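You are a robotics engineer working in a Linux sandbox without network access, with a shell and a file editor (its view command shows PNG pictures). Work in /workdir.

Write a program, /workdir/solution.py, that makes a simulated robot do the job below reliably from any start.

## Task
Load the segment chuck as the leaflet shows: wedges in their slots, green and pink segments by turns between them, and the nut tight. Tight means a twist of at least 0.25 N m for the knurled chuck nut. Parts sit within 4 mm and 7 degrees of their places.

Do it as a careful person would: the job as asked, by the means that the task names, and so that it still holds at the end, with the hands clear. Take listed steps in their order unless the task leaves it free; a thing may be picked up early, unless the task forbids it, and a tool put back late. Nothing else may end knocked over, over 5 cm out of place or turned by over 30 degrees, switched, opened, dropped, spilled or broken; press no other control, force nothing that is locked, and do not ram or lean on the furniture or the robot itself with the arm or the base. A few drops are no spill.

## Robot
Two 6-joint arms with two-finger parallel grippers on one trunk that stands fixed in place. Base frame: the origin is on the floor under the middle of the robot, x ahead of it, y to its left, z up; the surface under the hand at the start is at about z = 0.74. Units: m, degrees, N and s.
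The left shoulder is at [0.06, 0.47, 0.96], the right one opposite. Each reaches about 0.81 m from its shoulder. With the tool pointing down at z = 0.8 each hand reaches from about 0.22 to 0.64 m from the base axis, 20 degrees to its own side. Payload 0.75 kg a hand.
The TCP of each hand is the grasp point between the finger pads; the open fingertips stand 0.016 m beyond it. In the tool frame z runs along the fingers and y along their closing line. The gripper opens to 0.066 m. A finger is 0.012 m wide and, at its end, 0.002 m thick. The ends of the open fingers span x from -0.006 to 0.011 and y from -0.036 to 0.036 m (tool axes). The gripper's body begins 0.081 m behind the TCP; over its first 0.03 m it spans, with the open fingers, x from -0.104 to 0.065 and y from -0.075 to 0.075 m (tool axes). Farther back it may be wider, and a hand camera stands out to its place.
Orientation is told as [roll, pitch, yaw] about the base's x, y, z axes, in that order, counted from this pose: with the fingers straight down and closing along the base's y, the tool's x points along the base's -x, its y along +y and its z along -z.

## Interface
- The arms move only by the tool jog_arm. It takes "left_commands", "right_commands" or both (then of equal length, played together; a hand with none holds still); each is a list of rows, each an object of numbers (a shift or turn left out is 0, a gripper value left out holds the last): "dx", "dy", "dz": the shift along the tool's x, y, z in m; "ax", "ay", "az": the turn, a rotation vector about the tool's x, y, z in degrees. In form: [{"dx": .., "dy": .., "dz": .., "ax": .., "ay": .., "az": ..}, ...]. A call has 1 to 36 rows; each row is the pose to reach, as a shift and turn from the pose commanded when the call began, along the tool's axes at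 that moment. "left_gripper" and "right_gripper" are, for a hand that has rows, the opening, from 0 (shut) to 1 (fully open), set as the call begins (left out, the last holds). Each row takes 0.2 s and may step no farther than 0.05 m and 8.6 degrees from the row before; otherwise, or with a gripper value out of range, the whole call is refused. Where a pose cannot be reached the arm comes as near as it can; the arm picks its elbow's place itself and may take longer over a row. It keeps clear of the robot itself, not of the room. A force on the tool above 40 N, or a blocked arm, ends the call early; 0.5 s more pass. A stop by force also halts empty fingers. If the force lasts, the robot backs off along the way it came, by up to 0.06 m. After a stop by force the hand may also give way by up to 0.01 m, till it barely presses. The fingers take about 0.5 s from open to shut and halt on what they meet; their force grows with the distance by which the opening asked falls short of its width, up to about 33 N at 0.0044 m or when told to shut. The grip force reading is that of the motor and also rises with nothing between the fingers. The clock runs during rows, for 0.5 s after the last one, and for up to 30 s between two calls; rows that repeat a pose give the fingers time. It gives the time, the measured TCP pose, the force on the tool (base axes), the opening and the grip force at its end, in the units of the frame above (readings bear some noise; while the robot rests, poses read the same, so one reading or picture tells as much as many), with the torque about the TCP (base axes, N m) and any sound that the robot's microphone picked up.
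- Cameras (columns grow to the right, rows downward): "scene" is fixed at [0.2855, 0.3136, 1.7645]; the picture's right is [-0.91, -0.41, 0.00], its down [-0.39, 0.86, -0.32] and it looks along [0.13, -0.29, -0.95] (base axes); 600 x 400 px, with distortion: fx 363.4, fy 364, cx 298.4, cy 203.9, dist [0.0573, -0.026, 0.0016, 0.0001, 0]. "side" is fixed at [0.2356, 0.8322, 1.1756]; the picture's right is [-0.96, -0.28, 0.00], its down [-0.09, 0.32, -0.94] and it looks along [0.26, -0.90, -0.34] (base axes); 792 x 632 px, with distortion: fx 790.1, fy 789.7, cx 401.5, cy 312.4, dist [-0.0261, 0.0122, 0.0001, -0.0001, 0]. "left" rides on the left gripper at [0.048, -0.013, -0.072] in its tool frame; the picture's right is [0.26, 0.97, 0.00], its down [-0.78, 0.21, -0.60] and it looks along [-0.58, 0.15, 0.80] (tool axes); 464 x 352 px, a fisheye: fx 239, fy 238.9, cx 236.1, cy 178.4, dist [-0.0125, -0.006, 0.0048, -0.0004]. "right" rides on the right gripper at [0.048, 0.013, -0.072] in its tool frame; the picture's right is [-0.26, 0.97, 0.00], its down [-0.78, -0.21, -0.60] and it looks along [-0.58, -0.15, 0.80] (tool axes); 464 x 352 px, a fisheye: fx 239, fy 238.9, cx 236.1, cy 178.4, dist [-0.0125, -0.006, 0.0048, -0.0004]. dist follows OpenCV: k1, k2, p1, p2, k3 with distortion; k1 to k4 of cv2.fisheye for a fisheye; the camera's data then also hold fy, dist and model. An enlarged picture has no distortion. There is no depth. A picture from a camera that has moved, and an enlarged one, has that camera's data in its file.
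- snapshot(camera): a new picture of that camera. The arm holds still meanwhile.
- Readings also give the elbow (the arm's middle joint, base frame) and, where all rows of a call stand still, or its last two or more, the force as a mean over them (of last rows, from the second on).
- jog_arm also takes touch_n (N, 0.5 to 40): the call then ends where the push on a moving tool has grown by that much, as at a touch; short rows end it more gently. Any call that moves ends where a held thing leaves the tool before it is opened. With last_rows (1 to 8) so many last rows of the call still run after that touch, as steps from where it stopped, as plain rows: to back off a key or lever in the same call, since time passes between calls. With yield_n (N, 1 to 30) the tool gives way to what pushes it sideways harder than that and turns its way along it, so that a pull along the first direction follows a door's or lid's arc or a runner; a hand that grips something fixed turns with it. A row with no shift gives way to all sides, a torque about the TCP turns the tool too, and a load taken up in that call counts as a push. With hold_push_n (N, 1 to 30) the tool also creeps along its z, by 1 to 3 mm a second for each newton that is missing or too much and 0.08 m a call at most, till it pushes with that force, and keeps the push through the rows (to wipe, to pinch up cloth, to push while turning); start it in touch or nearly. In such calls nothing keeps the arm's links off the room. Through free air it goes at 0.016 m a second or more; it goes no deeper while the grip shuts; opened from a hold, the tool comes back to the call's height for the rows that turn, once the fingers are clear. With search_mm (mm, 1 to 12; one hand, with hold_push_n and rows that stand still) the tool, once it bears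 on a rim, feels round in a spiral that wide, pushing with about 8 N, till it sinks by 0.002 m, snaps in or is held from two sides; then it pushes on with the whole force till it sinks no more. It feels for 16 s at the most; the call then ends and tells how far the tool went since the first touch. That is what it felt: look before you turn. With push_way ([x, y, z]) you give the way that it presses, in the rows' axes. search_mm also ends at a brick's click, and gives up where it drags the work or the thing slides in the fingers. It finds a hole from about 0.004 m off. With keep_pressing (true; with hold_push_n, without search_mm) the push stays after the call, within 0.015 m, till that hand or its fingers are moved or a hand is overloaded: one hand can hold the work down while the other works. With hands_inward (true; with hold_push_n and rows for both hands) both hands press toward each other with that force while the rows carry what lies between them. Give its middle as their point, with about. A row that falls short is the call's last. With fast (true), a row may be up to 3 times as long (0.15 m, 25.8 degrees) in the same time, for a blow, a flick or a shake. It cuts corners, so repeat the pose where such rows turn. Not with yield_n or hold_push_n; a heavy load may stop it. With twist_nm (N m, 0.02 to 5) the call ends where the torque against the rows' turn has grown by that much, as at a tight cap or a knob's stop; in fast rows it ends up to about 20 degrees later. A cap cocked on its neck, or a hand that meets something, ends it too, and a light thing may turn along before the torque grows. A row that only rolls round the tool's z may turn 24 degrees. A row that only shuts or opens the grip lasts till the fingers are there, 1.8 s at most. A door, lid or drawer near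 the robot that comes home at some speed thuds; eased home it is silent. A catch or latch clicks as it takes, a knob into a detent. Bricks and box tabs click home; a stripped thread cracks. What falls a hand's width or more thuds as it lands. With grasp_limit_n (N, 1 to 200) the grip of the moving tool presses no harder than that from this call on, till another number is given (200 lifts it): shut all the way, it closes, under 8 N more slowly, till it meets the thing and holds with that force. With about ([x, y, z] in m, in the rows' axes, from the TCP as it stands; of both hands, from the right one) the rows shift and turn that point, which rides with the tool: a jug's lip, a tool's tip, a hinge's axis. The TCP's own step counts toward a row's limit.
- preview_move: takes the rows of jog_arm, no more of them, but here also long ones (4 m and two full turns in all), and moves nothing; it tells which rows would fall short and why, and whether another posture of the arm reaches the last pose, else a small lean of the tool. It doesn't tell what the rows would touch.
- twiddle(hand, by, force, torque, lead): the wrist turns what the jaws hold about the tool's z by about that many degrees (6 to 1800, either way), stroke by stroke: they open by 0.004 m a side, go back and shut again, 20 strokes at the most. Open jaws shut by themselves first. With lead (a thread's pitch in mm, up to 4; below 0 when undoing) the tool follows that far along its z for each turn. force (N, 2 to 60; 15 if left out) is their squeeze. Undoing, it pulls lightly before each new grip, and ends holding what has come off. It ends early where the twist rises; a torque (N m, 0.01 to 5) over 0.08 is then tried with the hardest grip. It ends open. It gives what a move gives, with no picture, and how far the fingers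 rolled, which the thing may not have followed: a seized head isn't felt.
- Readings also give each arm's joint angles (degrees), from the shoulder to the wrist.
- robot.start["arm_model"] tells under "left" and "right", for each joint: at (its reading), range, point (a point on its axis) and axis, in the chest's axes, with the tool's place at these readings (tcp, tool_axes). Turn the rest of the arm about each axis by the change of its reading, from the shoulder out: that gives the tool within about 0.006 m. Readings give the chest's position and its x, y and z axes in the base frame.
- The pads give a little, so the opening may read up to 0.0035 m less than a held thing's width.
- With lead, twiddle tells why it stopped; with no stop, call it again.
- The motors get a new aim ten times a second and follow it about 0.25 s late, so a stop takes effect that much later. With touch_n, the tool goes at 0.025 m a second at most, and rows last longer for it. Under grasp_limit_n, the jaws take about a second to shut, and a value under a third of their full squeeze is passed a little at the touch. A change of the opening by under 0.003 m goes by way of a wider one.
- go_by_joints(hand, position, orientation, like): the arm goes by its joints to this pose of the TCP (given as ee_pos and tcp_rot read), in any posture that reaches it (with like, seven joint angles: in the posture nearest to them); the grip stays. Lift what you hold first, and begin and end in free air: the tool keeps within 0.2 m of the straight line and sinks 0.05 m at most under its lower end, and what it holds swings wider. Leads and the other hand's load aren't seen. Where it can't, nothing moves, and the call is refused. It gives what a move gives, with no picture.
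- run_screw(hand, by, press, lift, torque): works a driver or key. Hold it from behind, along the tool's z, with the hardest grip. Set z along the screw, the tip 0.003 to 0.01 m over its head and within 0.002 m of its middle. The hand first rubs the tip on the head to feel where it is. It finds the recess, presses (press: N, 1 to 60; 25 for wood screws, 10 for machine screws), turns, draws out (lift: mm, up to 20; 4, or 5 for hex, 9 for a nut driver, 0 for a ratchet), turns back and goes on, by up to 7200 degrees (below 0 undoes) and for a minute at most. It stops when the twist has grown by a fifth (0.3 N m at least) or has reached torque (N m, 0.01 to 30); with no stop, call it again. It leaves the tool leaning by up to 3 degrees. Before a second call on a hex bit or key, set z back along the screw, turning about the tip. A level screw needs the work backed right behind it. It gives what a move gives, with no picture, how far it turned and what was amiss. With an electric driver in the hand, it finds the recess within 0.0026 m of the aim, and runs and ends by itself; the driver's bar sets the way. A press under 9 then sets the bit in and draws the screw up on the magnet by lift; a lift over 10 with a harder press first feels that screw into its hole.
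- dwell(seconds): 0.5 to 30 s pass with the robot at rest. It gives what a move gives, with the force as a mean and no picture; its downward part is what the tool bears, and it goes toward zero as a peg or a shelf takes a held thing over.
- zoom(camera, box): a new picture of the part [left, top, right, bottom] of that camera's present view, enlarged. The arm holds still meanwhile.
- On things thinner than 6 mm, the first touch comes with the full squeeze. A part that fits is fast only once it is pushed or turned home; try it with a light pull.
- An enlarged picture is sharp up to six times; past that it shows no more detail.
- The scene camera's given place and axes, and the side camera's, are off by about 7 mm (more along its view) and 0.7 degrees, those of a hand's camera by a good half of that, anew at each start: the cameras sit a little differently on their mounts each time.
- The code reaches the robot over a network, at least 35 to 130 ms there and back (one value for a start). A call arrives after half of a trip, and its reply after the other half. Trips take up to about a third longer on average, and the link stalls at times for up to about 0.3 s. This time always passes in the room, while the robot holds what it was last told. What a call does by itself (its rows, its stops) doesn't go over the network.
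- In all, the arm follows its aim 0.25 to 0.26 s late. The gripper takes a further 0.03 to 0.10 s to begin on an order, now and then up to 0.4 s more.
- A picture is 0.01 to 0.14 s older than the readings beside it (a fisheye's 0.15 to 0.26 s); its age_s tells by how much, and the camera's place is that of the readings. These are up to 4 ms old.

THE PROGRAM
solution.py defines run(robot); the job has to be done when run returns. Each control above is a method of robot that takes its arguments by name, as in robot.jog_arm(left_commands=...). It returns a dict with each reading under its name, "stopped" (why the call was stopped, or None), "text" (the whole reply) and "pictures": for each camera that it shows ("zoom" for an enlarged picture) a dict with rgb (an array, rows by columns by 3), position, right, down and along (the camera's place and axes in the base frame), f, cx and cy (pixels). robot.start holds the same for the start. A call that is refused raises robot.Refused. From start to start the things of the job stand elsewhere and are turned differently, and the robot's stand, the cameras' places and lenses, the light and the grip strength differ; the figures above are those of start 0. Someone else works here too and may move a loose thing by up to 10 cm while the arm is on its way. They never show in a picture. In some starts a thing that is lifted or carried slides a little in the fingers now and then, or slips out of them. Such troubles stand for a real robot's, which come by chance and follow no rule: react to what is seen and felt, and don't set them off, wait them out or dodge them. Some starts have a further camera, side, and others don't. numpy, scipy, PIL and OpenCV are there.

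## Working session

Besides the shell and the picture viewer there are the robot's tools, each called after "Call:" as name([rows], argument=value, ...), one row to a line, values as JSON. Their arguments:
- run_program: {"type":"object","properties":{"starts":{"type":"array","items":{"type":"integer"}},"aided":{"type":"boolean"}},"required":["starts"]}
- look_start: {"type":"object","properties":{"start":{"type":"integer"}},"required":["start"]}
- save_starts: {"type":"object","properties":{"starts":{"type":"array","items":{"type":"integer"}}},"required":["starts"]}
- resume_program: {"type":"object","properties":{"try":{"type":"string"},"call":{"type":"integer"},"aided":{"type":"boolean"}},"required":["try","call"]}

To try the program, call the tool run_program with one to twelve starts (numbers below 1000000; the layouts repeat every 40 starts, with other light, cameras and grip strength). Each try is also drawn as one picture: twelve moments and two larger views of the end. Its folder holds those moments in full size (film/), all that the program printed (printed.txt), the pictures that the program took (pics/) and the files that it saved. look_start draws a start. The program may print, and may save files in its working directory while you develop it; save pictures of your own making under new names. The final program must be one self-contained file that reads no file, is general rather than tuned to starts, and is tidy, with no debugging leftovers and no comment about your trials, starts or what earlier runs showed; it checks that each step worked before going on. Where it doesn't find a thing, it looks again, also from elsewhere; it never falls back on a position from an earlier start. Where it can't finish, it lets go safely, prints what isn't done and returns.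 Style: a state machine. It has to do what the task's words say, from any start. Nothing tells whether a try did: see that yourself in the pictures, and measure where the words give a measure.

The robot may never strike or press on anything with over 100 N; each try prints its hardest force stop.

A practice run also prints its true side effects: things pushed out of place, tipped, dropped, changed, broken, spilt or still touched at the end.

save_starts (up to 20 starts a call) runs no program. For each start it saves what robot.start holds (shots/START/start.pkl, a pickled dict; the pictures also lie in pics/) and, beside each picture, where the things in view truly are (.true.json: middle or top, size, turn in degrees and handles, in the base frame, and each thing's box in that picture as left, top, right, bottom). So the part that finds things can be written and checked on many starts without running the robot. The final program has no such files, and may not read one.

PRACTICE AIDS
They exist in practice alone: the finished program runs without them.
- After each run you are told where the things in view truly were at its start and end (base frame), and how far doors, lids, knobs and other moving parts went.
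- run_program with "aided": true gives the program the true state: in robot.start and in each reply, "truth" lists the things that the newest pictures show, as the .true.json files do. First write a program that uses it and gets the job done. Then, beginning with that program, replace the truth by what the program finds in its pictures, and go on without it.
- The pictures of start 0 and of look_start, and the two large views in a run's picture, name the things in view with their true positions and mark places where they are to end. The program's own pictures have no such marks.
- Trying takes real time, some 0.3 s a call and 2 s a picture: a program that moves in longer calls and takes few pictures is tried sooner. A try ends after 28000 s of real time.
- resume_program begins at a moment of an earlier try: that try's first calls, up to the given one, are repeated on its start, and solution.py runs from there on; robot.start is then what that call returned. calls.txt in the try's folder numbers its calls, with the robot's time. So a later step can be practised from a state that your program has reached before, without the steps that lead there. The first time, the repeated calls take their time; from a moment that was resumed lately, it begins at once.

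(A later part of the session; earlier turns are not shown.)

```bash
cd /workdir; cat dev/build.py dev/hooks.py dev/summ.py dev/st.py dev/sub.py
```

```text
import sys,glob
src=''.join(open(f).read() for f in sorted(glob.glob('/workdir/src/[a-y]_*.py')))
if 'final' not in sys.argv:
    for n in sys.argv[1:]: src+='\n'+open(f'/workdir/dev/{n}.py').read()
    src+=open('/workdir/dev/hooks.py').read()
open('/workdir/solution.py','w').write(src);compile(src,'s','exec');print(len(src.split('\n')),'lines')


# ======== development hooks
import sys, pickle, time, os, traceback, io
np.set_printoptions(linewidth=200, suppress=True, precision=2)
_KIND={'chuck body':'chuck','brass wedge':'wedge','coarse grinding segment':'green','fine grinding segment':'pink','clamp plate':'plate','thrust collar':'collar','knurled chuck nut':'nut'}
_LOG=[];_S=dict(t=0,n=0,calls=0,pic=0)
def _things(r):
    T=r.get('truth');return T['things'] if isinstance(T,dict) else T
class _Robot:
    def __init__(s,r): s._r=r;s.start=r.start;s.Refused=r.Refused;_LOG.append(('start',{},r.start))
    def __getattr__(s,n):
        f=getattr(s._r,n)
        def g(**k):
            r=f(**k);_S['calls']+=1;_S['t']=r.get('t',_S['t']);_S['last']=r
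            if r.get('pictures'): _S['lastpic']=r
            _LOG.append((n,k,{a:b for a,b in r.items() if a!='pictures'}))
            if r.get('stopped') or 'sound' in r or 'heard' in r.get('text',''): print('  !! call',_S['calls'],r.get('stopped'),[l for l in r['text'].split('\n') if 'sound' in l or 'heard' in l])
            return r
        return g
def _overlay(view,camera,bodies,k=1.5):
    im=cv2.resize((255*(view.rgb/255.)**.7).astype(np.uint8),None,fx=k,fy=k,interpolation=cv2.INTER_CUBIC)
    for b in bodies:
        P=visible_edges(view,camera,b,list(bodies))[0]
        if len(P):
            for p in view.project(apply(inverse(camera)@b.T,P)): cv2.circle(im,tuple(int(round(x)) for x in ((p+.5)*k-.5)),1,(255,0,255),-1)
    return im
def _u(d): return np.r_[d[:3]/MM,d[3:]/DEG].round(1)
_look=look;_fit=fit_edges;_learn=Arm.learn;_ml=measure_load;_pic=Arm.picture
def _learn2(a,fit):
    _S['fit']=fit;_S['d']=difference(a.camera,fit.camera);_learn(a,fit)
Arm.learn=_learn2
def _pic2(a):
    v=_pic(a);_S['view']=v;return v
Arm.picture=_pic2
def measure_load(a,b,v):
    T=a.load.T;h=a.hold;s=_ml(a,b,v);_S['load']=f'load {s:.2f} {_u(difference(T,a.load.T))}'+(' SLID' if h is not a.hold else '');return s
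def look(a,b,focus=None,view=None):
    _S.update(fit=None,load='');_S['n']+=1;n=_S['n'];t0=time.process_time()
    before=pickle.dumps(dict(cam=a.camera,room=a.camera_spread(),mount=a.mount,gap=a.gap,load=a.load and (a.load.kind,a.load.T),bodies=[(x.kind,x.T,x in b.loose,x is focus) for x in b.bodies()]))
    try: r=_look(a,b,focus,view)
    finally:
        v=_S['view'];f=_S['fit'];os.makedirs('looks',exist_ok=True)
        pickle.dump((pickle.loads(before),_S['lastpic']),open(f'looks/{n:03d}.pkl','wb'))
        v.riders=v.riders[:2]
        cv2.imwrite(f'looks/{n:03d}.jpg',_overlay(v,a.camera,b.bodies()+([a.load.at(a.tool@a.load.T)] if a.load else []))[...,::-1])
        print(f'  look {n} c{_S["calls"]} {a.side[0]}',_S['load'],'NOFIT' if f is None else f'cam {_u(_S["d"])} '+' '.join(f'{x.kind[:2]}{s:.2f}/{c:.0f}' for x,s,c in zip(f.bodies,f.support,f.counts) if c>25),f'{time.process_time()-t0:.1f}s')
    return r
_follow=Arm.follow
def _follow2(a,path,*x,**k):
    q0=a.q;_follow(a,path,*x,**k)
    e=a.tool[:3,3]-a.true_pose(path[-1])[:3,3]
    print(f'    mv c{_S["calls"]} {len(path)}r to {(a.tool[:3,3]/MM-(0,0,740)).round(1)} err {(e/MM).round(1)} dq {((path[-1]-q0)/DEG).round(1)} eq {((a.q-path[-1])/DEG).round(2)} F {_S["last"][a.side+"_force"]} g {a.gap/MM:.1f}'+(f' foot {((a.tool@a.load.T)[2,3]-.74)/MM:.1f}' if a.load else ''))
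Arm.follow=_follow2
def _wrap(name):
    f=getattr(Job,name)
    def g(s):
        print(f'== {name} t={_S["t"]} c{_S["calls"]}',(s.pick.arm.side,s.pick.part.kind,s.pick.part.T[:2,3],s.pick.place,'lean',round(np.arccos(np.clip(-(s.pick.part.T@s.pick.tool)[2,2],-1,1))/DEG),'w',s.pick.width,'cost',round(s.pick.cost,1)) if name=='take' else '',flush=True)
        return f(s)
    setattr(Job,name,g)
for _n in STATES if 'STATES' in globals() else [n for n in 'survey calibrate plan take drag seat set_down start_nut reach_nut turn_nut tighten recover inspect finish give_up search'.split() if hasattr(Job,n)]: _wrap(_n)
_ph=Job.press_home
def _ph2(s,arm,goal):
    r=_ph(s,arm,goal);print('  home',r,_u(difference(goal,arm.tool@arm.load.T)));return r
Job.press_home=_ph2
def _rel(b):
    T=_things(_S['lastpic']);c=[t for t in T if t['name']=='chuck body']
    if c:
        C=flat_pose(*c[0]['centre'][:2],c[0]['yaw']*DEG)
        print('  truth in chuck',' '.join(f"{_KIND[t['name']][:2]}(r{norm(p[:2])/MM:.0f} a{np.arctan2(p[1],p[0])/DEG:.0f} z{t['foot_top_z'][0]/MM-740:.0f} t{t['tilt']})" for t in T[1:] for p in [apply(inverse(C),t['centre'])] if norm(p[:2])<.11))
_plan=Job.plan
def _plan2(s):
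    if s.bench.seated:
        k,b=list(s.bench.seated.items())[-1];print('  seated',k,_u(difference(s.bench.place_pose(k),b.T)))
        if _S['lastpic'].get('truth'): _rel(s.bench)
    return _plan(s)
Job.plan=_plan2
_tv=top_view;_fp=find_parts;_tg=try_guess
def top_view(r):
    v=_tv(r);pickle.dump((dict(rgb=v.rgb,f=v.focus[0],cx=v.centre[0],cy=v.centre[1],position=v.told[:3,3],right=-Y,down=-X,along=-UP),_S['lastpic'].get('truth')),open(f'top_{_S["calls"]:03d}.pkl','wb'));return v
def _bstate(b):
    bd=lambda x:x and (x.kind,x.T.copy())
    return dict(chuck=bd(b.chuck),leaflet=bd(b.leaflet),edge=b.edge,loose=[bd(x) for x in b.loose],seated={k:bd(x) for k,x in b.seated.items()})
def find_parts(ss,b):
    old=b.bodies();st=_bstate(b);t0=time.process_time();h=_fp(ss,b)
    if len(ss)>1: pickle.dump((st,_S['n'],[s.camera for s in ss]),open(f'find_{_S["calls"]:03d}.pkl','wb'))
    ims=[_overlay(s.view,s.camera,b.bodies(),1.5 if len(ss)>1 else 1) for s in ss];cv2.imwrite(f'find_{_S["calls"]:03d}.jpg',np.hstack(ims)[...,::-1])
    new=[x for x in b.bodies() if x not in old]
    print('  found',len(new),[(x.kind,x.middle.round(3).tolist(),round(np.arccos(np.clip(x.T[2,2],-1,1))/DEG),x in b.loose) for x in new if len(ss)>1],'missing',dict(b.missing()),'hints',[p[:2].round(2).tolist() for p in h],'doubts',_S['job'].doubts,'lost',_S['job'].lost,'chuck',b.chuck and b.chuck.T[:2,3].round(3).tolist(),f'edge {b.edge:.3f} {time.process_time()-t0:.1f}s')
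    if len(ss)>1 and _S['lastpic'].get('truth'): print('  truth',[(_KIND[t['name']],t['centre'],t['tilt']) for t in _things(_S['lastpic']) if t['tilt']>3 or any(norm(x.middle-t['centre'])<.02 for x in new)])
    return h
def _end(j):
    r=j.robot.snapshot(camera='scene')
    if not r.get('truth'): return
    T=_things(r);c=T[0];C=flat_pose(*c['centre'][:2],c['yaw']*DEG);worst=[0,0];bad=[];cols={}
    for t in T[1:]:
        k=_KIND[t['name']];p=apply(inverse(C),t['centre']);a=np.arctan2(p[1],p[0])/DEG;o=30*(k in('green','pink'))
        n=round((a-o)/60);g=heading(np.array((n*60+o)*DEG))*dict(wedge=.064,green=.0775,pink=.0775).get(k,0)+UP*dict(wedge=.031,green=.058,pink=.058,plate=.059,collar=.076,nut=.090)[k]
        d=norm(p-g)/MM;e=np.hypot(t['tilt'],0 if k in ROUND else wrap((t['yaw']-c['yaw']-n*60-o)*DEG)/DEG)
        if d>3.5 or e>6: bad.append(f'{k}:{d:.0f}mm/{e:.0f}')
        else: worst=np.maximum(worst,(d,e))
        if o: cols[n%6]=k[0]
    print('END',''.join(cols.get(n,'-') for n in range(6)),worst.round(1) if len(bad)<15 else '','BAD' if bad else 'ok',*bad[:4])
_roll=Arm.roll
def _roll2(a,angle,*x,**k):
    r=_roll(a,angle,*x,**k);print(f'    roll c{_S["calls"]} {angle/DEG:.0f} q5 {a.q[5]/DEG:.0f} twist {a.twist:.2f} g {a.gap/MM:.1f} F {a.force}',r);return r
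Arm.roll=_roll2
def run(robot):
    old=sys.stdout;sys.stdout=open('out.txt','w',buffering=1)
    try:
        _S['job']=j=Job(_Robot(robot));j.run(j.survey);_end(j)
    except BaseException: print(traceback.format_exc())
    finally:
        sys.stdout=old;pickle.dump(_LOG,open('log.pkl','wb'))
        print(''.join(l[:90].strip()+'; ' for l in open('out.txt') if l[0] not in ' =')[-200:])
def _dump(j,name):
    bd=lambda b:b and (b.kind,b.T)
    d=dict(state=name,arms=[{k:(bd(v) if k=='load' else v) for k,v in vars(a).items() if k not in('robot','chain')} for a in j.arms],
      chuck=bd(j.bench.chuck),leaflet=j.bench.leaflet and j.bench.leaflet.T,edge=j.bench.edge,loose=[bd(b) for b in j.bench.loose],seated={k:bd(b) for k,b in j.bench.seated.items()},
      pick=j.pick and (j.pick.cost,j.arms.index(j.pick.arm),bd(j.pick.part),*j.pick[3:]),rest={k:v for k,v in vars(j).items() if k not in('robot','arms','bench','pick')})
    os.makedirs('states',exist_ok=True);pickle.dump(d,open(f'states/{_S["calls"]}_{name}.pkl','wb'))
def _restore(robot,f):
    d=pickle.load(open(f,'rb'));j=Job.__new__(Job);vars(j).update(d['rest']);j.robot=robot;bd=lambda b:b and Body(*b)
    st=pickle.load(open(f.split('/states')[0]+'/log.pkl','rb'))[0][2] if 'arm_model' not in robot.start else robot.start
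    j.arms=[]
    for v in d['arms']:
        a=Arm.__new__(Arm);vars(a).update(v);a.robot=robot;a.chain=Chain(st['arm_model'][a.side],st['chest position']);a.load=bd(v['load']);j.arms.append(a)
    b=j.bench=Bench();b.chuck=bd(d['chuck']);b.leaflet=None if d['leaflet'] is None else Body('leaflet',d['leaflet']);b.edge=d['edge']
    b.loose=[bd(x) for x in d['loose']];b.seated={k:bd(x) for k,x in d['seated'].items()}
    p=d['pick'];j.pick=p and Pick(p[0],j.arms[p[1]],min(b.bodies()+[bd(p[2])],key=lambda x:norm((x.T-p[2][1]).ravel())+(x.kind!=p[2][0])),*p[3:])
    _S['calls']=int(f.split('/')[-1].split('_')[0])
    return j,getattr(j,d['state'])
def _wrap2(name):
    f=getattr(Job,name)
    def g(s):
        _dump(s,name)
        if _S['t']>LIMIT: print('TIME LIMIT');return None
        return f(s)
    setattr(Job,name,g)
LIMIT=globals().get('LIMIT',1700)
for _n in [n for n in 'survey plan start_nut recover inspect seat set_down'.split() if hasattr(Job,n)]: _wrap2(_n)
if 'RESUME' in globals():
    def run(robot):
        old=sys.stdout;sys.stdout=open('out.txt','w',buffering=1)
        try:
            j,state=_restore(_Robot(robot),RESUME);_S['job']=j;j.run(state);_end(j)
        except BaseException: print(traceback.format_exc())
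        finally:
            sys.stdout=old;pickle.dump(_LOG,open('log.pkl','wb'))
            print(''.join(l for l in open('out.txt') if l[0] not in ' =')[-600:])
import re,sys
for run in sys.argv[1:]:
    out=[];cur=None
    for l in open(f'/workdir/runs/{run}/out.txt'):
        if l.startswith('== '):
            st=l.split()[1];t=float(l.split()[2][2:])
            if st=='take':
                m=re.search(r"\('(\w)\w+', '(\w\w)\w*', .*?\]\), (None|\('\w+', (\d)\)), 'lean', (\d+)",l)
                out.append(f"\n {t:.0f} {l.split()[3]} {m[1]} {m[2]}{m[4] or '-'} L{m[5]}" if len(out)%1==5 else f"| {t:.0f} {m[1]}.{m[2]}{m[4] or '-'} L{m[5]}")
            elif st not in('plan','seat','turn_nut'): out.append(st.upper()[:4]+(f'@{t:.0f}' if st in('tighten','inspect','finish') else ''))
        elif l.startswith('  home'): out.append('h' if 'True' in l else 'H!')
        elif 'SLID' in l: out.append('s')
        elif l.startswith('  retry'): out.append('R')
        elif l[0] not in ' T': out.append('['+re.sub(r'the (left|right) arm stopped in row \d+ .*?: ','',l.strip())[:46]+']')
    print(run,' '.join(out))
from ld import *
import time
class FR:
    def __init__(s,run): s.start=pickle.load(open(run+'/log.pkl','rb'))[0][2]
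_h=open('/workdir/dev/hooks.py').read();_S={}
exec(_h[_h.index('def _restore'):_h.index('def _wrap2')])
def state(run,name):
    run='/workdir/runs/'+run;return _restore(FR(run),run+'/states/'+name+'.pkl')[0]
def sub(f,a,b,n=1):
    f='/workdir/src/'+f if '/' not in f else f
    s=open(f).read();assert s.count(a)>=1,(f,a);assert n==0 or s.count(a)==1,('many',f,a);open(f,'w').write(s.replace(a,b))
def between(f,a,b,new):
    f='/workdir/src/'+f if '/' not in f else f
    s=open(f).read();i=s.index(a);j=s.index(b,i) if b else len(s);open(f,'w').write(s[:i]+new+s[j:])
```

```bash
cd /workdir; python3 dev/summ.py $(ls runs|grep ^017)
```

```text
017_start123 SURV SEAR CALI SEAR SEAR | 51 l.pi- L8 SET_ | 75 l.ch- L40 DRAG SURV SEAR SEAR | 125 r.we4 L0 s h | 164 r.we3 L0 h | 204 r.we5 L0 h | 235 r.we2 L8 s s s s h | 293 r.we1 L16 s s h | 345 r.we0 L16 h | 376 l.gr2 L15 h | 422 l.gr0 L24 h | 471 l.gr- L48 SET_ | 508 r.gr4 L32 h | 550 l.pi1 L0 h | 596 l.pi3 L32 h | 629 l.pi5 L32 s s s s h SURV SEAR | 702 l.pl0 L16 h | 747 r.co0 L0 s h | 790 r.nu0 L0 STAR TIGH@936 FINI@961 SURV SEAR []
017_start128 SURV SEAR CALI SEAR | 36 l.ch- L32 DRAG SURV SEAR | 75 r.we5 L0 s s s s h | 117 r.we3 L0 h | 154 r.we4 L0 h | 189 r.we0 L0 h | 228 r.we2 L8 h | 266 r.we1 L8 h | 296 l.gr1 L1 h | 340 l.gr3 L24 s h | 373 r.gr5 L24 h | 412 l.pi2 L7 h | 457 l.pi0 L25 h | 494 r.pi4 L32 h SURV SEAR | 544 l.pl0 L24 h | 582 r.co0 L0 h | 623 r.nu0 L0 STAR TIGH@749 TIGH@767 TIGH@789 FINI@803 SURV SEAR []
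017_start131 SURV SEAR CALI SEAR | 37 l.pl- L0 SET_ | 71 l.ch- L24 DRAG SURV SEAR | 114 r.we4 L0 h | 149 r.we3 L0 h | 182 r.we5 L0 h | 210 r.we2 L8 h | 243 r.we1 L16 RECO SURV SEAR | 263 r.we1 L16 s h | 298 r.we0 L24 h | 330 l.gr3 L16 h | 373 l.gr5 L32 h | 417 l.gr1 L24 h | 493 l.pi2 L8 h | 523 l.pi0 L8 h | 558 l.pi4 L24 SET_ | 588 r.pi4 L32 h SURV SEAR | 630 l.pl0 L8 h | 668 r.co0 L8 h | 708 r.nu0 L0 s STAR TIGH@831 TIGH@849 FINI@855 SURV SEAR []
017_start138 SURV SEAR CALI SEAR | 37 r.ch- L16 DRAG SURV SEAR | 72 r.we4 L0 h | 121 r.we5 L0 h | 157 r.we3 L0 s h | 194 l.we- L7 SET_ s s RECO SURV SEAR SEAR | 261 r.we2 L32 RECO SURV SEAR SEAR | 308 r.we3 L8 s s h | 359 r.we0 L16 h | 394 r.we- L37 RECO SURV SEAR SEAR | 440 r.we- L44 RECO SURV SEAR SEAR | 495 r.we- L44 RECO SURV SEAR SEAR | 548 r.we- L48 SET_ | 600 r.we2 L16 s s s H! H! H! SET_ s | 696 r.we2 L16 s H! s h RECO SURV SEAR SEAR | 765 r.we- L31 SET_ s s | 810 r.we2 L16 h RECO SURV SEAR SEAR RECO SURV SEAR SEAR RECO SURV SEAR SEAR RECO SURV SEAR SEAR RECO SURV SEAR SEAR RECO SURV SEAR SEAR RECO SURV SEAR SEAR RECO SURV SEAR SEAR RECO SURV SEAR SEAR RECO SURV SEAR [Not done: 1 wedge not in place, 3 green not in] [END --p--- [1.1 1. ] BAD green:251mm/110 pink:]
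017_start142 SURV SEAR CALI SEAR | 37 r.ch- L0 DRAG SURV SEAR | 73 r.we3 L0 h | 113 r.we4 L0 s h | 148 r.we2 L8 h | 181 r.we5 L8 s s h | 216 r.we0 L24 h | 260 r.we- L24 SET_ | 288 r.we1 L16 s h | 319 l.gr3 L23 h | 371 l.gr5 L23 h | 406 l.gr1 L24 RECO SURV SEAR | 431 l.gr1 L16 h | 472 l.pi0 L8 RECO SURV SEAR SEAR SEAR SEAR SEAR SEAR SEAR SEAR | 558 l.gr- L34 SET_ | 592 l.pi- L42 SET_ | 628 l.pi- L50 SET_ | 662 l.gr1 L0 h | 699 l.pi2 L7 h | 736 l.pi0 L8 h | 771 l.pi- L8 SET_ | 807 r.pi4 L24 H! s h SURV SEAR | 898 l.pl0 L15 h | 937 r.co0 L0 s h | 978 r.nu0 L0 STAR TIGH@1103 FINI@1115 SURV SEAR []
017_start146 SURV SEAR CALI SEAR | 36 r.we- L0 SET_ | 60 r.ch- L8 DRAG SURV SEAR | 104 r.we3 L0 h | 141 r.we5 L8 h | 180 r.we4 L8 h | 211 r.we0 L16 RECO SURV SEAR | 240 r.we0 L16 h | 278 r.we2 L16 H! H! h | 339 r.we1 L16 h | 371 l.gr1 L8 h | 419 l.gr3 L24 h | 455 l.gr- L16 SET_ | 484 r.gr5 L32 h | 530 l.pi2 L8 h | 571 l.pi0 L32 s h | 607 l.pi- L31 SET_ | 641 r.pi4 L32 h SURV SEAR | 690 l.pl0 L24 s h | 733 l.co0 L24 h | 766 r.nu0 L0 STAR TIGH@902 FINI@912 SURV SEAR []
017_start149 SURV SEAR CALI SEAR | 37 r.co- L0 SET_ | 60 l.ch- L24 DRAG SURV SEAR | 109 r.we4 L0 h | 143 r.we5 L0 h | 174 r.we3 L0 h | 208 r.we0 L8 h | 237 r.we2 L16 h | 275 r.we- L24 SET_ | 300 r.we1 L16 s s s s H! SET_ s | 357 r.we1 L16 h | 386 l.gr0 L16 s s h | 464 l.gr4 L24 h | 528 l.gr2 L17 h | 563 l.pi1 L8 h | 601 l.pi3 L8 h | 633 l.pi5 L17 h SURV SEAR | 674 l.pl0 L8 h | 708 r.co0 L0 s s h | 767 r.nu0 L0 STAR TIGH@906 FINI@926 SURV SEAR []
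017_start154 SURV SEAR CALI SEAR | 37 l.pi- L24 SET_ s | 68 l.pi- L8 SET_ | 102 r.ch- L16 DRAG SURV SEAR | 130 r.ch- L16 DRAG SURV SEAR | 161 r.ch- L16 DRAG SURV SEAR | 191 r.we4 L0 h | 250 r.we3 L0 h | 285 r.we5 L1 h | 324 r.we2 L16 RECO SURV SEAR | 344 r.we0 L24 s h | 392 r.we2 L16 h | 428 r.we1 L32 h | 466 l.gr2 L40 h | 533 l.gr- L32 SET_ s | 573 r.gr4 L0 h | 616 l.gr- L48 SET_ | 661 r.gr0 L32 h | 716 l.pi- L8 SET_ s | 750 r.pi3 L8 s s s h | 809 l.pi- L8 SET_ | 844 r.pi5 L16 h | 889 l.pi- L8 SET_ | 920 r.pi1 L24 h SURV SEAR | 973 r.pl0 L48 RECO SET_ | 1038 r.pl0 L16 h | 1073 r.co0 L8 h | 1129 r.nu0 L0 STAR TIGH@1262 FINI@1267 SURV SEAR []
017_start156 SURV SEAR CALI SEAR | 36 r.we- L0 SET_ | 64 r.ch- L32 DRAG SURV SEAR | 111 r.we5 L0 h | 144 r.we3 L0 h | 180 r.we4 L8 h | 214 r.we2 L8 s s h | 273 r.we0 L16 s h | 306 r.we- L32 SET_ | 335 r.we1 L16 h | 368 l.gr1 L1 h | 413 l.gr3 L24 h | 451 l.gr- L20 SET_ s | 486 r.gr5 L32 h | 527 l.pi2 L8 h | 570 l.pi0 L16 h | 602 l.pi- L1 SET_ | 637 r.pi4 L32 h SURV SEAR | 707 l.pl0 L16 s SET_ | 784 l.pl0 L16 h | 820 l.co0 L16 h | 852 r.nu0 L0 STAR TIGH@979 FINI@994 SURV SEAR []
017_start159 SURV SEAR CALI SEAR | 36 l.pl- L8 SET_ | 71 r.ch- L32 DRAG SURV SEAR | 117 r.we5 L0 h | 150 r.we4 L0 h | 188 r.we3 L0 h | 222 r.we0 L16 h | 256 r.we2 L16 h | 289 r.we- L40 SET_ | 323 r.we1 L16 h | 354 l.gr1 L8 h | 401 l.gr3 L24 h | 435 l.gr- L24 SET_ | 471 l.gr5 L41 s s s s s h | 571 l.pi2 L8 h | 614 l.pi0 L24 h | 648 l.pi- L24 SET_ | 673 r.pi4 L32 RECO SURV SEAR | 714 r.pi4 L32 h SURV SEAR | 760 l.pl0 L16 h | 802 r.co0 L0 h | 852 r.nu0 L0 STAR TIGH@983 FINI@997 SURV SEAR []
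```

```bash
cd /workdir; grep -n "Trouble" runs/017_*/out.txt | grep -v start138 | cut -c1-220
```

```text
runs/017_start131/out.txt:165:Trouble: the wedge does not show as it should.
runs/017_start142/out.txt:267:Trouble: the fingers did not get round the green.
runs/017_start142/out.txt:310:Trouble: the pink does not show as it should.
runs/017_start146/out.txt:146:Trouble: the right arm stopped in row 9 (right hand): the held thing left the tool; the commanded pose is now the measured one.
runs/017_start154/out.txt:201:Trouble: the wedge does not show as it should.
runs/017_start154/out.txt:648:Trouble: the right arm stopped in row 8 (right hand): the force on the tool passed its limit at 43 N (the readings are from after the stop); the commanded pose is now the measured one.
runs/017_start159/out.txt:469:Trouble: the fingers did not get round the pink.
```

```bash
cd /workdir; sed -n 625,665p runs/017_start154/out.txt | cut -c1-230; echo; sed -n 455,470p runs/017_start159/out.txt | cut -c1-230
```

```text
  found 3 [] missing {} hints [] doubts set() lost False chuck [0.512, -0.157] edge 0.289 0.2s
== search t=972.8 c608 
  seated ('pocket', 1) [-0.5 -0.6  0.5  0.1 -0.1  0.4]
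  truth in chuck we(r64 a-119 z16 t0) gr(r77 a-90 z16 t0) we(r65 a-180 z16 t0) pi(r77 a-29 z16 t0) we(r64 a120 z16 t0) gr(r78 a30 z16 t0) we(r64 a-60 z16 t0) pi(r77 a90 z16 t0) we(r64 a0 z16 t0) gr(r77 a151 z16 t0) we(r63 a59 z16 
== plan t=972.8 c608 
== take t=972.8 c608 ('right', 'plate', array([0.39, 0.17]), ('plate', 0), 'lean', 48, 'w', np.float64(0.038), 'cost', np.float64(11.6))
    mv c610 45r to [381.  157.3 127. ] err [-0.3  0.2 -9.7] dq [ 106.1   76.6  -75.3   -8.1  -47.9 -172. ] eq [ 0.1   1.16 -0.73 -0.44  0.36  0.8 ] F [-3.7, -5.7, 0.6] g 55.9
  look 148 c611 r  cam [-0.2 -0.5  0.  -0.3  0.5 -0. ] pl0.87/183 0.1s
    mv c612 7r to [378.9 157.2  56.9] err [-0.5 -1.2  0.1] dq [ 0.   6.4  1.9 -2.5 -9.5  3. ] eq [-0.04 -0.36  0.7   0.22 -0.33 -0.1 ] F [-1.7, -4.9, 2.2] g 55.9
  look 149 c613 r  cam [ 0.3 -0.1  1.1 -0.3  0.   0.1] pl0.83/166 0.1s
    mv c614 7r to [380.5 158.9  24.9] err [ 1.1 -0.   1.2] dq [ 0.1  4.4 -2.2 -2.7 -2.5  2.5] eq [-0.14 -0.01 -0.28  1.02  0.31 -0.99] F [-2.3, -6.5, 2.7] g 55.9
    mv c616 6r to [379.2 157.1  36.7] err [ -1.2  -2.8 -10.7] dq [ 0.  -2.8  1.2  1.2  1.6 -1.3] eq [ 0.01  0.82  0.   -0.15  0.21  0.25] F [3.0, 7.3, -6.3] g 37.7 foot 11.2
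== seat t=993.8 c616 
    mv c619 65r to [ 510.  -169.6  202.4] err [ 1.3 -3.4  5. ] dq [-40.6 -40.9  44.9  72.1  20.4 258.2] eq [ 0.12 -1.11  0.56 -1.36 -1.36  0.73] F [4.8, 1.7, -3.0] g 37.7 foot 177.0
  look 150 c620 r load 0.86 [ 0.5 -0.2 -0.3  0.6 -0.2  0.1] cam [ 0.4 -0.7 -0.4 -0.2 -0.2 -0.1] pi0.89/27 0.2s
    mv c621 9r to [ 509.  -167.8  134.2] err [ 0.7 -1.8 -1.5] dq [  0.3   7.2   2.3  11.1  -3.5 -13.3] eq [-0.14 -0.01  0.5   1.18 -0.52 -0.9 ] F [0.2, -0.2, 0.3] g 37.7 foot 108.5
  look 151 c622 r load 0.86 [ 0.   0.2 -0.2  0.1 -0.1 -0. ] cam [ 0.6  0.1  0.   0.  -0.1  0.4] gr0.91/50 gr0.96/27 gr0.90/45 pi0.82/56 pi0.84/44 0.3s
    mv c623 4r to [ 506.8 -166.1  124.8] err [-1.6 -0.1 -0.3] dq [ 0.1  1.3 -0.4  0.4  0.2 -1.5] eq [ 0.09 -0.13  0.04 -0.95  0.12  0.85] F [-2.7, -1.9, -1.9] g 37.7 foot 98.6
  look 152 c624 r load 0.86 [-0.  0. -0. -0. -0. -0.] cam [-0.4 -0.2 -0.4  0.1  0.2  0.3] gr0.89/73 gr0.91/36 gr0.91/39 pi0.86/83 pi0.79/47 0.3s
    mv c625 2r to [ 507.5 -164.6  124.5] err [-0.9  1.5  0.1] dq [-0.2  0.4 -0.2  1.   0.3 -1.1] eq [ 0.27 -0.07 -0.01 -0.35 -0.23  0.58] F [-3.9, -1.2, -1.3] g 37.7 foot 98.4
    mv c626 2r to [ 509.  -165.9  123.4] err [ 0.6  0.1 -0.3] dq [-0.3  0.1  0.   0.5  0.2 -0.7] eq [ 0.06  0.04 -0.01  0.11 -0.26 -0.22] F [-3.2, -0.6, -1.5] g 37.7 foot 97.4
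    mv c627 4r to [ 508.4 -166.3  113.3] err [-0.  -0.2 -0.3] dq [-0.1  1.2  0.2  1.9 -0.2 -2.2] eq [-0.06  0.09 -0.25 -0.74  0.31  0.44] F [-0.1, -0.5, -1.2] g 37.7 foot 87.2
  !! call 628 stopped in row 8 (right hand): the force on the tool passed its limit at 43 N (the readings are from after the stop); the commanded pose is now the measured one []
Trouble: the right arm stopped in row 8 (right hand): the force on the tool passed its limit at 43 N (the readings are from after the stop); the commanded pose is now the measured one.
== recover t=1019.4 c628 
    mv c631 7r to [ 508.7 -166.   116.8] err [-1.  -0.9 -8.6] dq [ 0.  -3.8 -0.3 -5.7  0.9  6.9] eq [ 0.16  0.76 -0.01 -0.68 -0.6   0.6 ] F [1.5, 0.4, -4.9] g 37.7 foot 91.0
== set_down t=1023.5 c631 
    mv c632 16r to [ 387.2 -366.9  157.5] err [ 2.6  1.9 11.7] dq [-27.  -29.2  41.1   3.3   8.2 -23.2] eq [ 0.57 -2.15 -0.06 -0.03 -0.46  0.34] F [3.2, 0.2, -4.6] g 37.7 foot 131.6
  look 153 c633 r load 0.82 [-1.  -1.4 -0.3 -1.1  1.  -0. ] cam [-0.  -0.2 -0.3 -0.3 -0.1  0.2] ch0.81/181 we0.95/90 we0.60/29 gr0.89/31 gr0.90/47 pi0.89/100 co0.93/83 0.3s
    mv c634 12r to [ 387.4 -374.2   34.9] err [ 2.1 -6.2 -3. ] dq [ -1.   26.6   0.5  27.9   2.6 -38.2] eq [-0.81  0.46 -0.01  0.94 -0.33 -1.  ] F [-1.6, 0.4, 0.7] g 37.7 foot 8.7
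  look 154 c635 r load 0.83 [-0.   0.2 -0.2  0.3 -0.1 -0. ] cam [-0.1  0.3  1.1 -0.2 -0.   0.1] ch0.94/28 0.1s
    mv c636 4r to [ 386.4 -368.2   38.6] err [ 1.  -0.2  2.2] dq [ 1.  -0.5 -0.1 -1.  -0.   1.4] eq [ 0.1  -0.51  0.15  0.32 -0.19 -0.37] F [2.5, -0.3, -6.6] g 37.7 foot 12.2
    mv c637 5r to [ 384.9 -366.5   26.3] err [-0.5  1.5  3.8] dq [-0.1  3.8 -0.8  2.2  0.9 -3.1] eq [-0.06 -0.38  0.45  0.4   0.91 -0.29] F [-6.1, -3.1, 13.1] g 37.7 foot 0.0
    mv c639 7r to [ 383.8 -365.4   68. ] err [-1.3  0.7  1.1] dq [-0.  -9.4  1.5 -7.5 -1.9 10.7] eq [ 0.05 -0.31  0.14 -0.46  0.04  0.69] F [0.5, -0.5, -2.2] g 53.6
  look 155 c640 r  cam [ 0.1 -0.   0.8  0.1 -0.1  0. ] ch0.90/101 co0.81/37 pl0.84/165 0.2s
  seated ('pocket', 1) [-0.5 -0.6  0.5  0.1 -0.1  0.4]
  truth in chuck we(r64 a-119 z16 t0) gr(r77 a-90 z16 t0) we(r65 a-180 z16 t0) pi(r77 a-29 z16 t0) we(r64 a120 z16 t0) gr(r78 a30 z16 t0) we(r64 a-60 z16 t0) pi(r77 a90 z16 t0) we(r64 a0 z16 t0) gr(r77 a151 z16 t0) we(r63 a59 z16 
== plan t=1038.1 c640 
== take t=1038.1 c640 ('right', 'plate', array([ 0.39, -0.36]), ('plate', 0), 'lean', 16, 'w', np.float64(0.038), 'cost', np.float64(2.0))
    mv c641 26r to [ 381.9 -356.2  131.8] err [-7.3 -0.2 -4.4] dq [  33.2  -10.6  -24.9 -119.5   10.1   77.3] eq [ 0.39  1.54 -1.21  1.15  3.4  -1.13] F [2.9, 2.0, -2.0] g 55.6
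  look 156 c642 r  cam [ 0.3 -0.6  0.3  0.2 -0.1 -0.1] co0.93/130 pl0.88/174 0.1s

    mv c423 32r to [228.8 635.7 244.8] err [-1.7 -4.6 -5.6] dq [ 81.1 -67.   61.5  27.4   8.5 -84.9] eq [ 0.36 -0.41  1.42 -0.99 -0.68  0.67] F [-0.8, -2.3, -1.6] g 41.8
    mv c424 25r to [481.3  91.7 140.5] err [2.6 3.6 7.7] dq [  95.8   85.6 -102.4   10.3  -13.1  158.8] eq [ 0.35  2.05 -5.37 -1.55  2.29  0.57] F [1.1, 2.1, 1.5] g 43.7
  look 109 c425 r  cam [-1.1  0.4 -1.6  0.9  0.  -0.1] ch0.80/183 we0.79/35 we0.88/63 gr0.70/86 pi0.79/109 pl0.88/232 pi0.96/126 0.4s
    mv c426 5r to [475.4  85.9 109.6] err [-2.7 -2.  -2.3] dq [-0.7  0.   5.2  2.9 -2.7 -2.6] eq [ 0.12 -0.71  1.58 -0.25 -0.11  0.69] F [-2.8, -2.5, 1.0] g 43.7
  look 110 c427 r  cam [-0.3  0.6  1.3  0.   0.  -0.1] ch0.84/139 we0.86/69 gr0.79/59 pi0.76/83 pl0.87/256 pi0.97/54 0.3s
    mv c428 2r to [478.7  88.7 116.8] err [0.9 0.8 4.7] dq [-0.1  0.6 -1.6 -0.   0.  -0.1] eq [-0.13 -0.   -0.71  0.44  0.33 -0.15] F [-0.3, -0.7, -1.1] g 43.7
  look 111 c429 r  cam [-0.4  0.9  1.8 -0.1  0.2  0.1] ch0.78/154 we0.84/70 gr0.82/60 pi0.77/87 pl0.88/257 pi0.94/126 0.3s
    mv c430 3r to [474.9  84.7 107.1] err [-1.5 -1.5 -5.2] dq [-0.2 -0.2  0.8  0.8  0.1 -0.4] eq [ 0.06 -0.28  1.35 -0.13 -0.52  0.08] F [-1.7, -1.8, 0.0] g 43.7
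    mv c431 3r to [477.7  87.2 112.6] err [1.3 0.9 0.3] dq [-0.1  0.2 -1.1  0.1  0.4 -0.1] eq [-0.03  0.68 -1.34 -0.08  0.41  0.12] F [1.5, 2.3, 0.7] g 43.7
    mv c432 7r to [478.3  89.2  87.2] err [ 0.1  0.6 11.3] dq [ 0.1  2.9  1.1  0.5 -3.7 -1. ] eq [ 0.05 -1.72  1.49 -0.03 -0.43 -0.54] F [-1.3, -3.7, 0.3] g 43.7
    mv c433 5r to [479.9  91.8  90. ] err [ 1.6  2.9 19.9] dq [-0.   2.1 -1.2  0.1 -0.3  0.3] eq [ 0.06 -2.01  0.73  0.03 -0.26 -0.05] F [-1.8, -1.4, -0.6] g 43.7
    mv c434 6r to [481.2  92.9  92. ] err [ 2.9  4.  23.3] dq [-0.1  2.1 -0.6  0.   0.1 -0. ] eq [ 0.02 -1.84 -0.12  0.07  0.02  0.03] F [-4.0, -3.8, -0.7] g 43.7
    mv c435 5r to [480.8  92.8  95.3] err [ 2.5  3.9 19.5] dq [-0.   1.3 -0.2 -0.2  0.8  0.2] eq [ 0.01 -1.66  0.24  0.22 -0.47 -0.26] F [3.4, 3.8, -0.1] g 43.7
    mv c436 6r to [480.1  91.1  92.3] err [ 1.8  2.1 16.5] dq [-0.   1.6 -0.2 -0.2  0.4  0.3] eq [-0.02 -1.53  0.34  0.1  -0.07 -0.02] F [-1.7, -1.7, -0.1] g 43.7
Trouble: the fingers did not get round the pink.
== recover t=702.7 c436 
```

```bash
cd /workdir; sed -n 252,312p runs/017_start142/out.txt | cut -c1-230
```

```text
    mv c239 7r to [425.6   0.6 131.8] err [ 0.  -0.8  2.4] dq [ 0.  -2.5 -2.2  1.   4.5 -1.8] eq [-0.05 -0.4   0.4  -0.11 -0.54  0.14] F [0.4, 0.1, -2.2] g 35.0
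  look 61 c240 l  cam [ 0.1 -1.1  0.  -0.1  0.  -0. ] ch0.81/217 we0.94/80 we0.91/71 we0.93/54 we0.85/39 gr0.86/40 gr0.87/133 0.2s
  seated ('pocket', 5) [-1.5  1.2  2.3  0.4  0.4  0.4]
  truth in chuck we(r64 a120 z16 t0) gr(r76 a-89 z16 t0) we(r65 a61 z16 t0) we(r64 a-180 z16 t0) gr(r77 a30 z16 t0) we(r64 a0 z16 t0) we(r63 a-59 z16 t0) we(r63 a-120 z16 t0)
== plan t=406.0 c240 
== take t=406.0 c240 ('left', 'green', array([0.68, 0.4 ]), ('pocket', 1), 'lean', 24, 'w', np.float64(0.064), 'cost', np.float64(12.4))
    mv c241 21r to [674.6 392.1 135.9] err [-2.1 -7.2 -0.3] dq [ 37.9   0.9  -2.9  24.7  -3.2 -64.1] eq [-0.4  -0.03 -0.01 -1.09  0.31  0.43] F [-6.6, 0.4, 0.4] g 66.0
  look 62 c242 l  cam [ 0.3 -1.4  1.7  0.5  0.5  0.6] gr0.86/134 0.1s
    mv c243 4r to [674.4 398.6 115.7] err [ 1.3  0.2 -0.3] dq [ 0.4 -0.6  4.9  0.9 -5.8 -0.3] eq [ 0.09  0.31 -0.53 -0.24  0.19 -0.09] F [7.7, -2.0, -1.0] g 66.0
  look 63 c244 l  cam [-0.1 -0.1  0.1  0.1  0.1  0.1] gr0.85/134 0.1s
    mv c245 2r to [672.9 398.8 113.6] err [ 0.1  0.5 -2.1] dq [-0.  -0.4  0.8  0.  -0.5  0.3] eq [ 0.05  0.01  0.45  0.04 -0.66 -0.28] F [7.8, -0.5, -1.0] g 66.0
    mv c246 2r to [672.1 399.7 113.4] err [-0.8  1.3 -2.3] dq [-0.1  0.  -0.5 -0.   0.7  0.3] eq [ 0.1  -0.07  0.58  0.09 -0.52 -0.09] F [-0.2, 0.2, -0.5] g 66.0
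    mv c247 7r to [678.6 390.1  99.3] err [ 5.7 -8.2 19.9] dq [-0.1  2.9  1.3  0.4 -4.2 -0.6] eq [-0.62 -1.41 -0.67 -0.09 -0.1  -0.44] F [-1.9, -1.5, 8.2] g 66.0
    mv c248 6r to [678.9 389.6  99. ] err [ 6.  -8.7 19.8] dq [0.6 1.5 0.6 0.2 0.2 0.4] eq [-0.6  -1.44 -0.55 -0.36 -0.4   0.1 ] F [-2.0, -2.0, 8.0] g 66.0
    mv c249 6r to [679.5 389.   98.5] err [ 6.6 -9.3 19.3] dq [ 0.6  1.4  0.5  0.4  0.4 -0.1] eq [-0.62 -1.26 -0.79 -0.47 -0.36 -0.28] F [-2.6, -3.2, 16.9] g 66.0
Trouble: the fingers did not get round the green.
== recover t=420.4 c249 
    mv c252 7r to [670.7 400.4  97.5] err [ -8.7  11.5 -31.2] dq [ 0.  -2.2 -1.8 -0.4  4.   0.6] eq [0.73 2.26 0.86 0.62 0.68 0.05] F [0.7, -0.4, -2.1] g 65.7
== survey t=425.4 c253 
    mv c254 23r to [225.2 642.4 248.6] err [-5.2  2.  -2.7] dq [ 50.7 -70.1  65.4  -6.9  26.5  11.7] eq [ 1.44 -0.68  1.08 -0.28 -0.81  1.17] F [2.0, 0.9, -0.6] g 65.7
  found 7 [] missing {} hints [] doubts set() lost False chuck [0.348, -0.003] edge 0.236 0.9s
== search t=430.6 c263 
  seated ('pocket', 5) [-1.5  1.2  2.3  0.4  0.4  0.4]
  truth in chuck we(r64 a120 z16 t0) gr(r76 a-89 z16 t0) we(r65 a61 z16 t0) we(r64 a-180 z16 t0) gr(r77 a30 z16 t0) we(r64 a0 z16 t0) we(r63 a-59 z16 t0) we(r63 a-120 z16 t0)
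== plan t=430.6 c263 
== take t=430.6 c263 ('left', 'green', array([0.68, 0.4 ]), ('pocket', 1), 'lean', 16, 'w', np.float64(0.064), 'cost', np.float64(14.1))
    mv c264 19r to [679.3 395.4 140.4] err [ 0.4 -6.   4.4] dq [-51.4  77.9 -89.1   4.   -3.2  -7.2] eq [-0.66  0.55 -1.89  0.42  1.4  -1.54] F [-8.8, 2.1, 0.1] g 65.7
  look 64 c265 l  cam [ 0.1 -1.3  1.5  0.1  0.4  0.5] gr0.90/134 0.1s
    mv c266 4r to [676.6 396.8 113.6] err [-0.4 -3.2 -2.1] dq [ 0.7 -1.2  6.8 -1.2 -6.1  2.4] eq [-0.26 -0.09  0.6  -0.11 -0.66  0.24] F [7.0, -1.5, -1.0] g 65.7
  look 65 c267 l  cam [-0.2 -0.3  0.3  0.   0.1  0.1] gr0.89/134 0.1s
    mv c268 3r to [675.4 399.3 113.4] err [-1.4 -1.1 -2. ] dq [ 0.3 -0.1 -0.3 -0.   0.5 -0.1] eq [-0.03  0.07  0.18 -0.28  0.11  0.22] F [0.8, 0.5, -2.6] g 65.7
    mv c269 2r to [677.1 400.6 115. ] err [ 0.3  0.2 -0.4] dq [ 0.  -0.1 -0.2  0.3 -0.1 -0.2] eq [-0.03  0.12 -0.15  0.19  0.04  0.05] F [4.4, -0.4, -1.0] g 65.7
    mv c270 9r to [677.5 400.3  61.5] err [ 0.8 -0.   2.8] dq [ 0.   3.5  4.1 -0.  -7.6 -0.4] eq [-0.02 -0.08 -0.35  0.09  0.33 -0.24] F [1.4, -0.6, 1.3] g 65.7
    mv c271 3r to [676.8 400.1  57.8] err [-0.  -0.3  0.9] dq [-0.   0.3  0.3  0.  -0.4  0.2] eq [ 0.03 -0.25  0.36 -0.2  -0.29  0.2 ] F [-2.9, -0.1, 1.2] g 65.7
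    mv c273 6r to [674.  400.7  71. ] err [-2.8  0.7 -8.8] dq [-0.  -1.7 -1.  -0.1  2.7  0.1] eq [ 0.02  0.65  0.28  0.01 -0.02 -0.09] F [2.5, -0.2, -4.7] g 63.6 foot 13.3
== seat t=449.4 c273 
    mv c274 26r to [307.4  75.  173.6] err [3.9 5.  4.4] dq [-50.1 -37.8  48.9  -3.1 -12.5   9.4] eq [ 0.32 -1.08  0.92  1.25 -0.57  0.02] F [-2.7, 4.6, -2.8] g 63.6 foot 116.1
  look 66 c275 l load 0.89 [-1.1  0.5  0.9  0.1  0.7 -0.1] cam [-0.5  0.5 -2.4 -0.2  0.1 -0.3] ch0.86/329 we0.92/57 we0.85/59 we0.87/57 pi0.96/81 0.2s
    mv c276 9r to [304.8  68.  115. ] err [ 0.9 -2.2  2.6] dq [-0.4  7.   1.9 -0.6 -7.1 -0.3] eq [ 0.01 -0.   -0.52 -0.19  0.25  0.14] F [0.2, 0.5, -0.5] g 63.6 foot 58.3
  look 67 c277 l load 0.88 [ 0.1  0.   0.   0.1 -0.  -0.1] cam [-1.1 -0.9  0.2 -0.1  0.2  0.1] ch0.83/246 we0.88/38 we0.77/37 pi0.94/39 0.2s
    mv c278 2r to [303.9  68.  113.8] err [ 0.1 -2.2  1.1] dq [ 0.2 -0.1  0.5 -0.  -0.1  0.1] eq [-0.17  0.05 -0.29  0.19 -0.08  0.12] F [2.9, -3.9, -4.6] g 63.6 foot 57.2
  look 68 c279 l load 0.88 [-0.  -0.  -0.1 -0.  -0.  -0. ] cam [-0.3 -0.2 -0.  -0.   0.1  0. ] ch0.83/245 we0.90/38 we0.78/36 pi0.93/39 0.2s
    mv c280 8r to [304.9  67.5  97. ] err [-1.1  0.5 -1.7] dq [ 0.3  2.  -0.1 -0.4 -1.6  0.2] eq [-0.12  0.16  0.05  0.16  0.12 -0.03] F [-2.3, 3.8, -1.6] g 63.6 foot 40.2
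  look 69 c281 l load 0.90 [-0.  -0.1  0.  -0.1  0.  -0. ] cam [-0.7 -0.5 -0.6 -0.2  0.3  0.1] ch0.82/213 we0.73/26 gr0.92/33 gr0.85/61 pi0.92/31 0.2s
    mv c282 2r to [304.7  67.2  95.5] err [-1.3  0.3 -1. ] dq [ 0.3  0.2 -0.2 -0.8 -0.2  0.7] eq [-0.11  0.08  0.04  0.01  0.15 -0.39] F [-2.4, 3.8, -1.6] g 63.6 foot 38.8
    mv c283 2r to [306.   67.3  94.8] err [0.1 0.4 0. ] dq [ 0.1  0.1  0.   0.  -0.4  0.4] eq [-0.05 -0.06  0.11  0.3  -0.09 -0.25] F [-2.4, 2.6, -1.1] g 63.6 foot 38.1
    mv c284 3r to [306.1  66.8  88.8] err [ 0.1 -0.1  0.6] dq [ 0.   0.8  0.2 -0.3 -0.9  0.3] eq [-0.   -0.01 -0.14  0.01  0.23 -0.09] F [-0.2, 0.6, -0.2] g 63.6 foot 32.1
    mv c285 4r to [306.2  66.5  80.8] err [ 0.2 -0.5  1.3] dq [-0.   1.   0.5 -0.  -1.5  0.1] eq [-0.01 -0.07 -0.16  0.    0.22 -0.09] F [-0.7, -1.5, -0.8] g 63.6 foot 24.0
    mv c286 5r to [306.9  65.9  74.5] err [ 0.7 -0.6  5.5] dq [-0.   1.3  0.3 -0.  -1.7  0.1] eq [-0.01 -0.54 -0.3   0.19  0.74 -0.17] F [-2.8, 5.1, 11.0] g 63.6 foot 17.8
  home True [-1.6 -0.3  1.5 -0.   0.1  0.1]
    mv c288 7r to [307.   65.3 111.4] err [ 0.2 -0.3  1.8] dq [ 0.  -3.8 -1.4  0.1  5.2 -0.1] eq [-0.05 -0.34  0.28  0.17 -0.44 -0.34] F [0.0, -0.1, -2.4] g 66.0
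  look 70 c289 l  cam [ 0.  -0.   0.   0.   0.  -0.2] ch0.82/346 we0.93/60 we0.87/34 we0.90/62 we0.81/33 gr0.91/52 gr0.88/105 gr0.87/102 pi0.93/34 nu0.87/45 0.4s
  seated ('pocket', 1) [-1.6  0.1  1.2 -0.2  0.5 -0. ]
  truth in chuck we(r64 a120 z16 t0) gr(r76 a-89 z16 t0) we(r65 a61 z16 t0) we(r64 a-180 z16 t0) gr(r77 a30 z16 t0) we(r64 a0 z16 t0) we(r63 a-59 z16 t0) gr(r77 a150 z16 t0) we(r63 a-120 z16 t0)
== plan t=472.2 c289 
== take t=472.2 c289 ('left', 'pink', array([0.48, 0.29]), ('pocket', 0), 'lean', 8, 'w', np.float64(0.026), 'cost', np.float64(1.8))
    mv c291 31r to [474.7 286.8 133.4] err [-4.4 -7.8 -1.2] dq [  31.2    4.6  -14.2    8.3   29.4 -120.1] eq [-0.54  0.1  -0.01 -1.39  0.06  0.93] F [-4.4, 0.6, -2.4] g 63.4
  look 71 c292 l  NOFIT 0.1s
Trouble: the pink does not show as it should.
== recover t=480.6 c292 
    mv c295 7r to [476.8 289.6 162.6] err [ 1.8  2.5 -0.8] dq [ 0.  -2.1 -2.5 -0.1  4.6  0.5] eq [ 0.19  0.17 -0.09  0.43 -0.04 -0.4 ] F [0.3, 0.3, -1.8] g 65.9
```

```bash
cd /workdir; python3 - <<'E'
import pickle
L=pickle.load(open('runs/017_start159/log.pkl','rb'))
for i in (424,426,432,433):
    print(i,L[i][0],len(L[i][1].get('right_commands',[])));print(L[i][2]['text'][:900]);print()
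E
```

```text
424 jog_arm 25
t: 687.5
left_ee_pos: [0.212, 0.6321, 0.9824]
left_tcp_rot: [-1.1, 0.5, 48.3]
left_force: [-1.8, -0.9, -1.0]
left_moment: [0.02, -0.01, 0.07]
left_finger_gap: 0.0418
left_grip_force: 0.0
left_joint angles: [-47.8, -23.7, 0.0, 128.5, 1.1, 75.8, 0.1]
left_elbow: [0.0135, 0.4216, 1.2606]
right_ee_pos: [0.4709, 0.0924, 0.8714]
right_tcp_rot: [5.0, 29.7, -105.1]
right_force: [1.1, 2.1, 1.5]
right_moment: [-0.04, -0.04, 0.04]
right_finger_gap: 0.0437
right_grip_force: 0.1
right_joint angles: [52.0, 67.0, 0.0, 18.8, 7.2, 64.9, 157.0]
right_elbow: [0.2443, -0.2334, 1.0221]
right joints allow a turn about the tool's z of: [10.0, -330.0]
chest position: [0.0001, -0.0001, 0.96]
chest axes: [[1.0, 0.0, 0.0], [0.0, 1.0, 0.0], [0.0, 0.0, 1.0]]

426 jog_arm 5
t: 689.5
left_ee_pos: [0.2122, 0.6323, 0.9826]
left_tcp_rot: [-1.1, 0.5, 48.3]
left_force: [-0.5, -1.8, -1.2]
left_moment: [0.03, 0.02, 0.02]
left_finger_gap: 0.0418
left_grip_force: 0.1
left_joint angles: [-47.9, -23.7, 0.0, 128.4, 1.1, 75.8, 0.1]
left_elbow: [0.0135, 0.4216, 1.2606]
right_ee_pos: [0.4644, 0.0851, 0.8391]
right_tcp_rot: [1.8, 27.6, -105.9]
right_force: [-2.8, -2.5, 1.0]
right_moment: [0.02, -0.07, -0.07]
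right_finger_gap: 0.0437
right_grip_force: 0.2
right_joint angles: [51.4, 66.0, 0.0, 26.1, 9.8, 61.7, 155.0]
right_elbow: [0.2471, -0.2363, 1.029]
right joints allow a turn about the tool's z of: [20.0, -330.0]
chest position: [0.0001, -0.0001, 0.96]
chest axes: [[1.0, 0.0, 0.0], [0.0, 1.0, 0.0], [0.0, 0.0, 1.0]]

432 jog_arm 7
t: 695.7
left_ee_pos: [0.2123, 0.6329, 0.983]
left_tcp_rot: [-1.1, 0.4, 48.3]
left_force: [-1.0, -1.0, -1.2]
left_moment: [0.04, 0.01, 0.04]
left_finger_gap: 0.0418
left_grip_force: 0.1
left_joint angles: [-47.9, -23.6, 0.0, 128.3, 1.2, 75.8, 0.1]
left_elbow: [0.0135, 0.4216, 1.2606]
right_ee_pos: [0.4681, 0.0899, 0.819]
right_tcp_rot: [1.8, 29.3, -105.1]
right_force: [-1.3, -3.7, 0.3]
right_moment: [0.02, -0.01, 0.0]
right_finger_gap: 0.0437
right_grip_force: 0.0
right_joint angles: [51.1, 68.2, 0.0, 26.1, 11.4, 58.3, 153.1]
right_elbow: [0.2473, -0.2346, 1.0158]
right joints allow a turn about the tool's z of: [20.0, -320.0]
chest position: [0.0001, -0.0001, 0.96]
chest axes: [[1.0, 0.0, 0.0], [0.0, 1.0, 0.0], [0.0, 0.0, 1.0]]

433 jog_arm 5
t: 697.3
left_ee_pos: [0.2124, 0.633, 0.9831]
left_tcp_rot: [-1.1, 0.4, 48.3]
left_force: [-0.5, -1.0, -0.2]
left_moment: [-0.02, -0.01, 0.04]
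left_finger_gap: 0.0418
left_grip_force: 0.1
left_joint angles: [-47.9, -23.6, 0.0, 128.3, 1.2, 75.8, 0.1]
left_elbow: [0.0135, 0.4216, 1.2606]
right_ee_pos: [0.4696, 0.0926, 0.8216]
right_tcp_rot: [1.9, 30.2, -105.4]
right_force: [-1.8, -1.4, -0.6]
right_moment: [-0.03, -0.04, 0.01]
right_finger_gap: 0.0437
right_grip_force: 0.1
right_joint angles: [51.2, 68.4, 0.0, 25.7, 11.6, 57.6, 153.3]
right_elbow: [0.2479, -0.2356, 1.0149]
right joints allow a turn about the tool's z of: [20.0, -320.0]
chest position: [0.0001, -0.0001, 0.96]
chest axes: [[1.0, 0.0, 0.0], [0.0, 1.0, 0.0], [0.0, 0.0, 1.0]]
```

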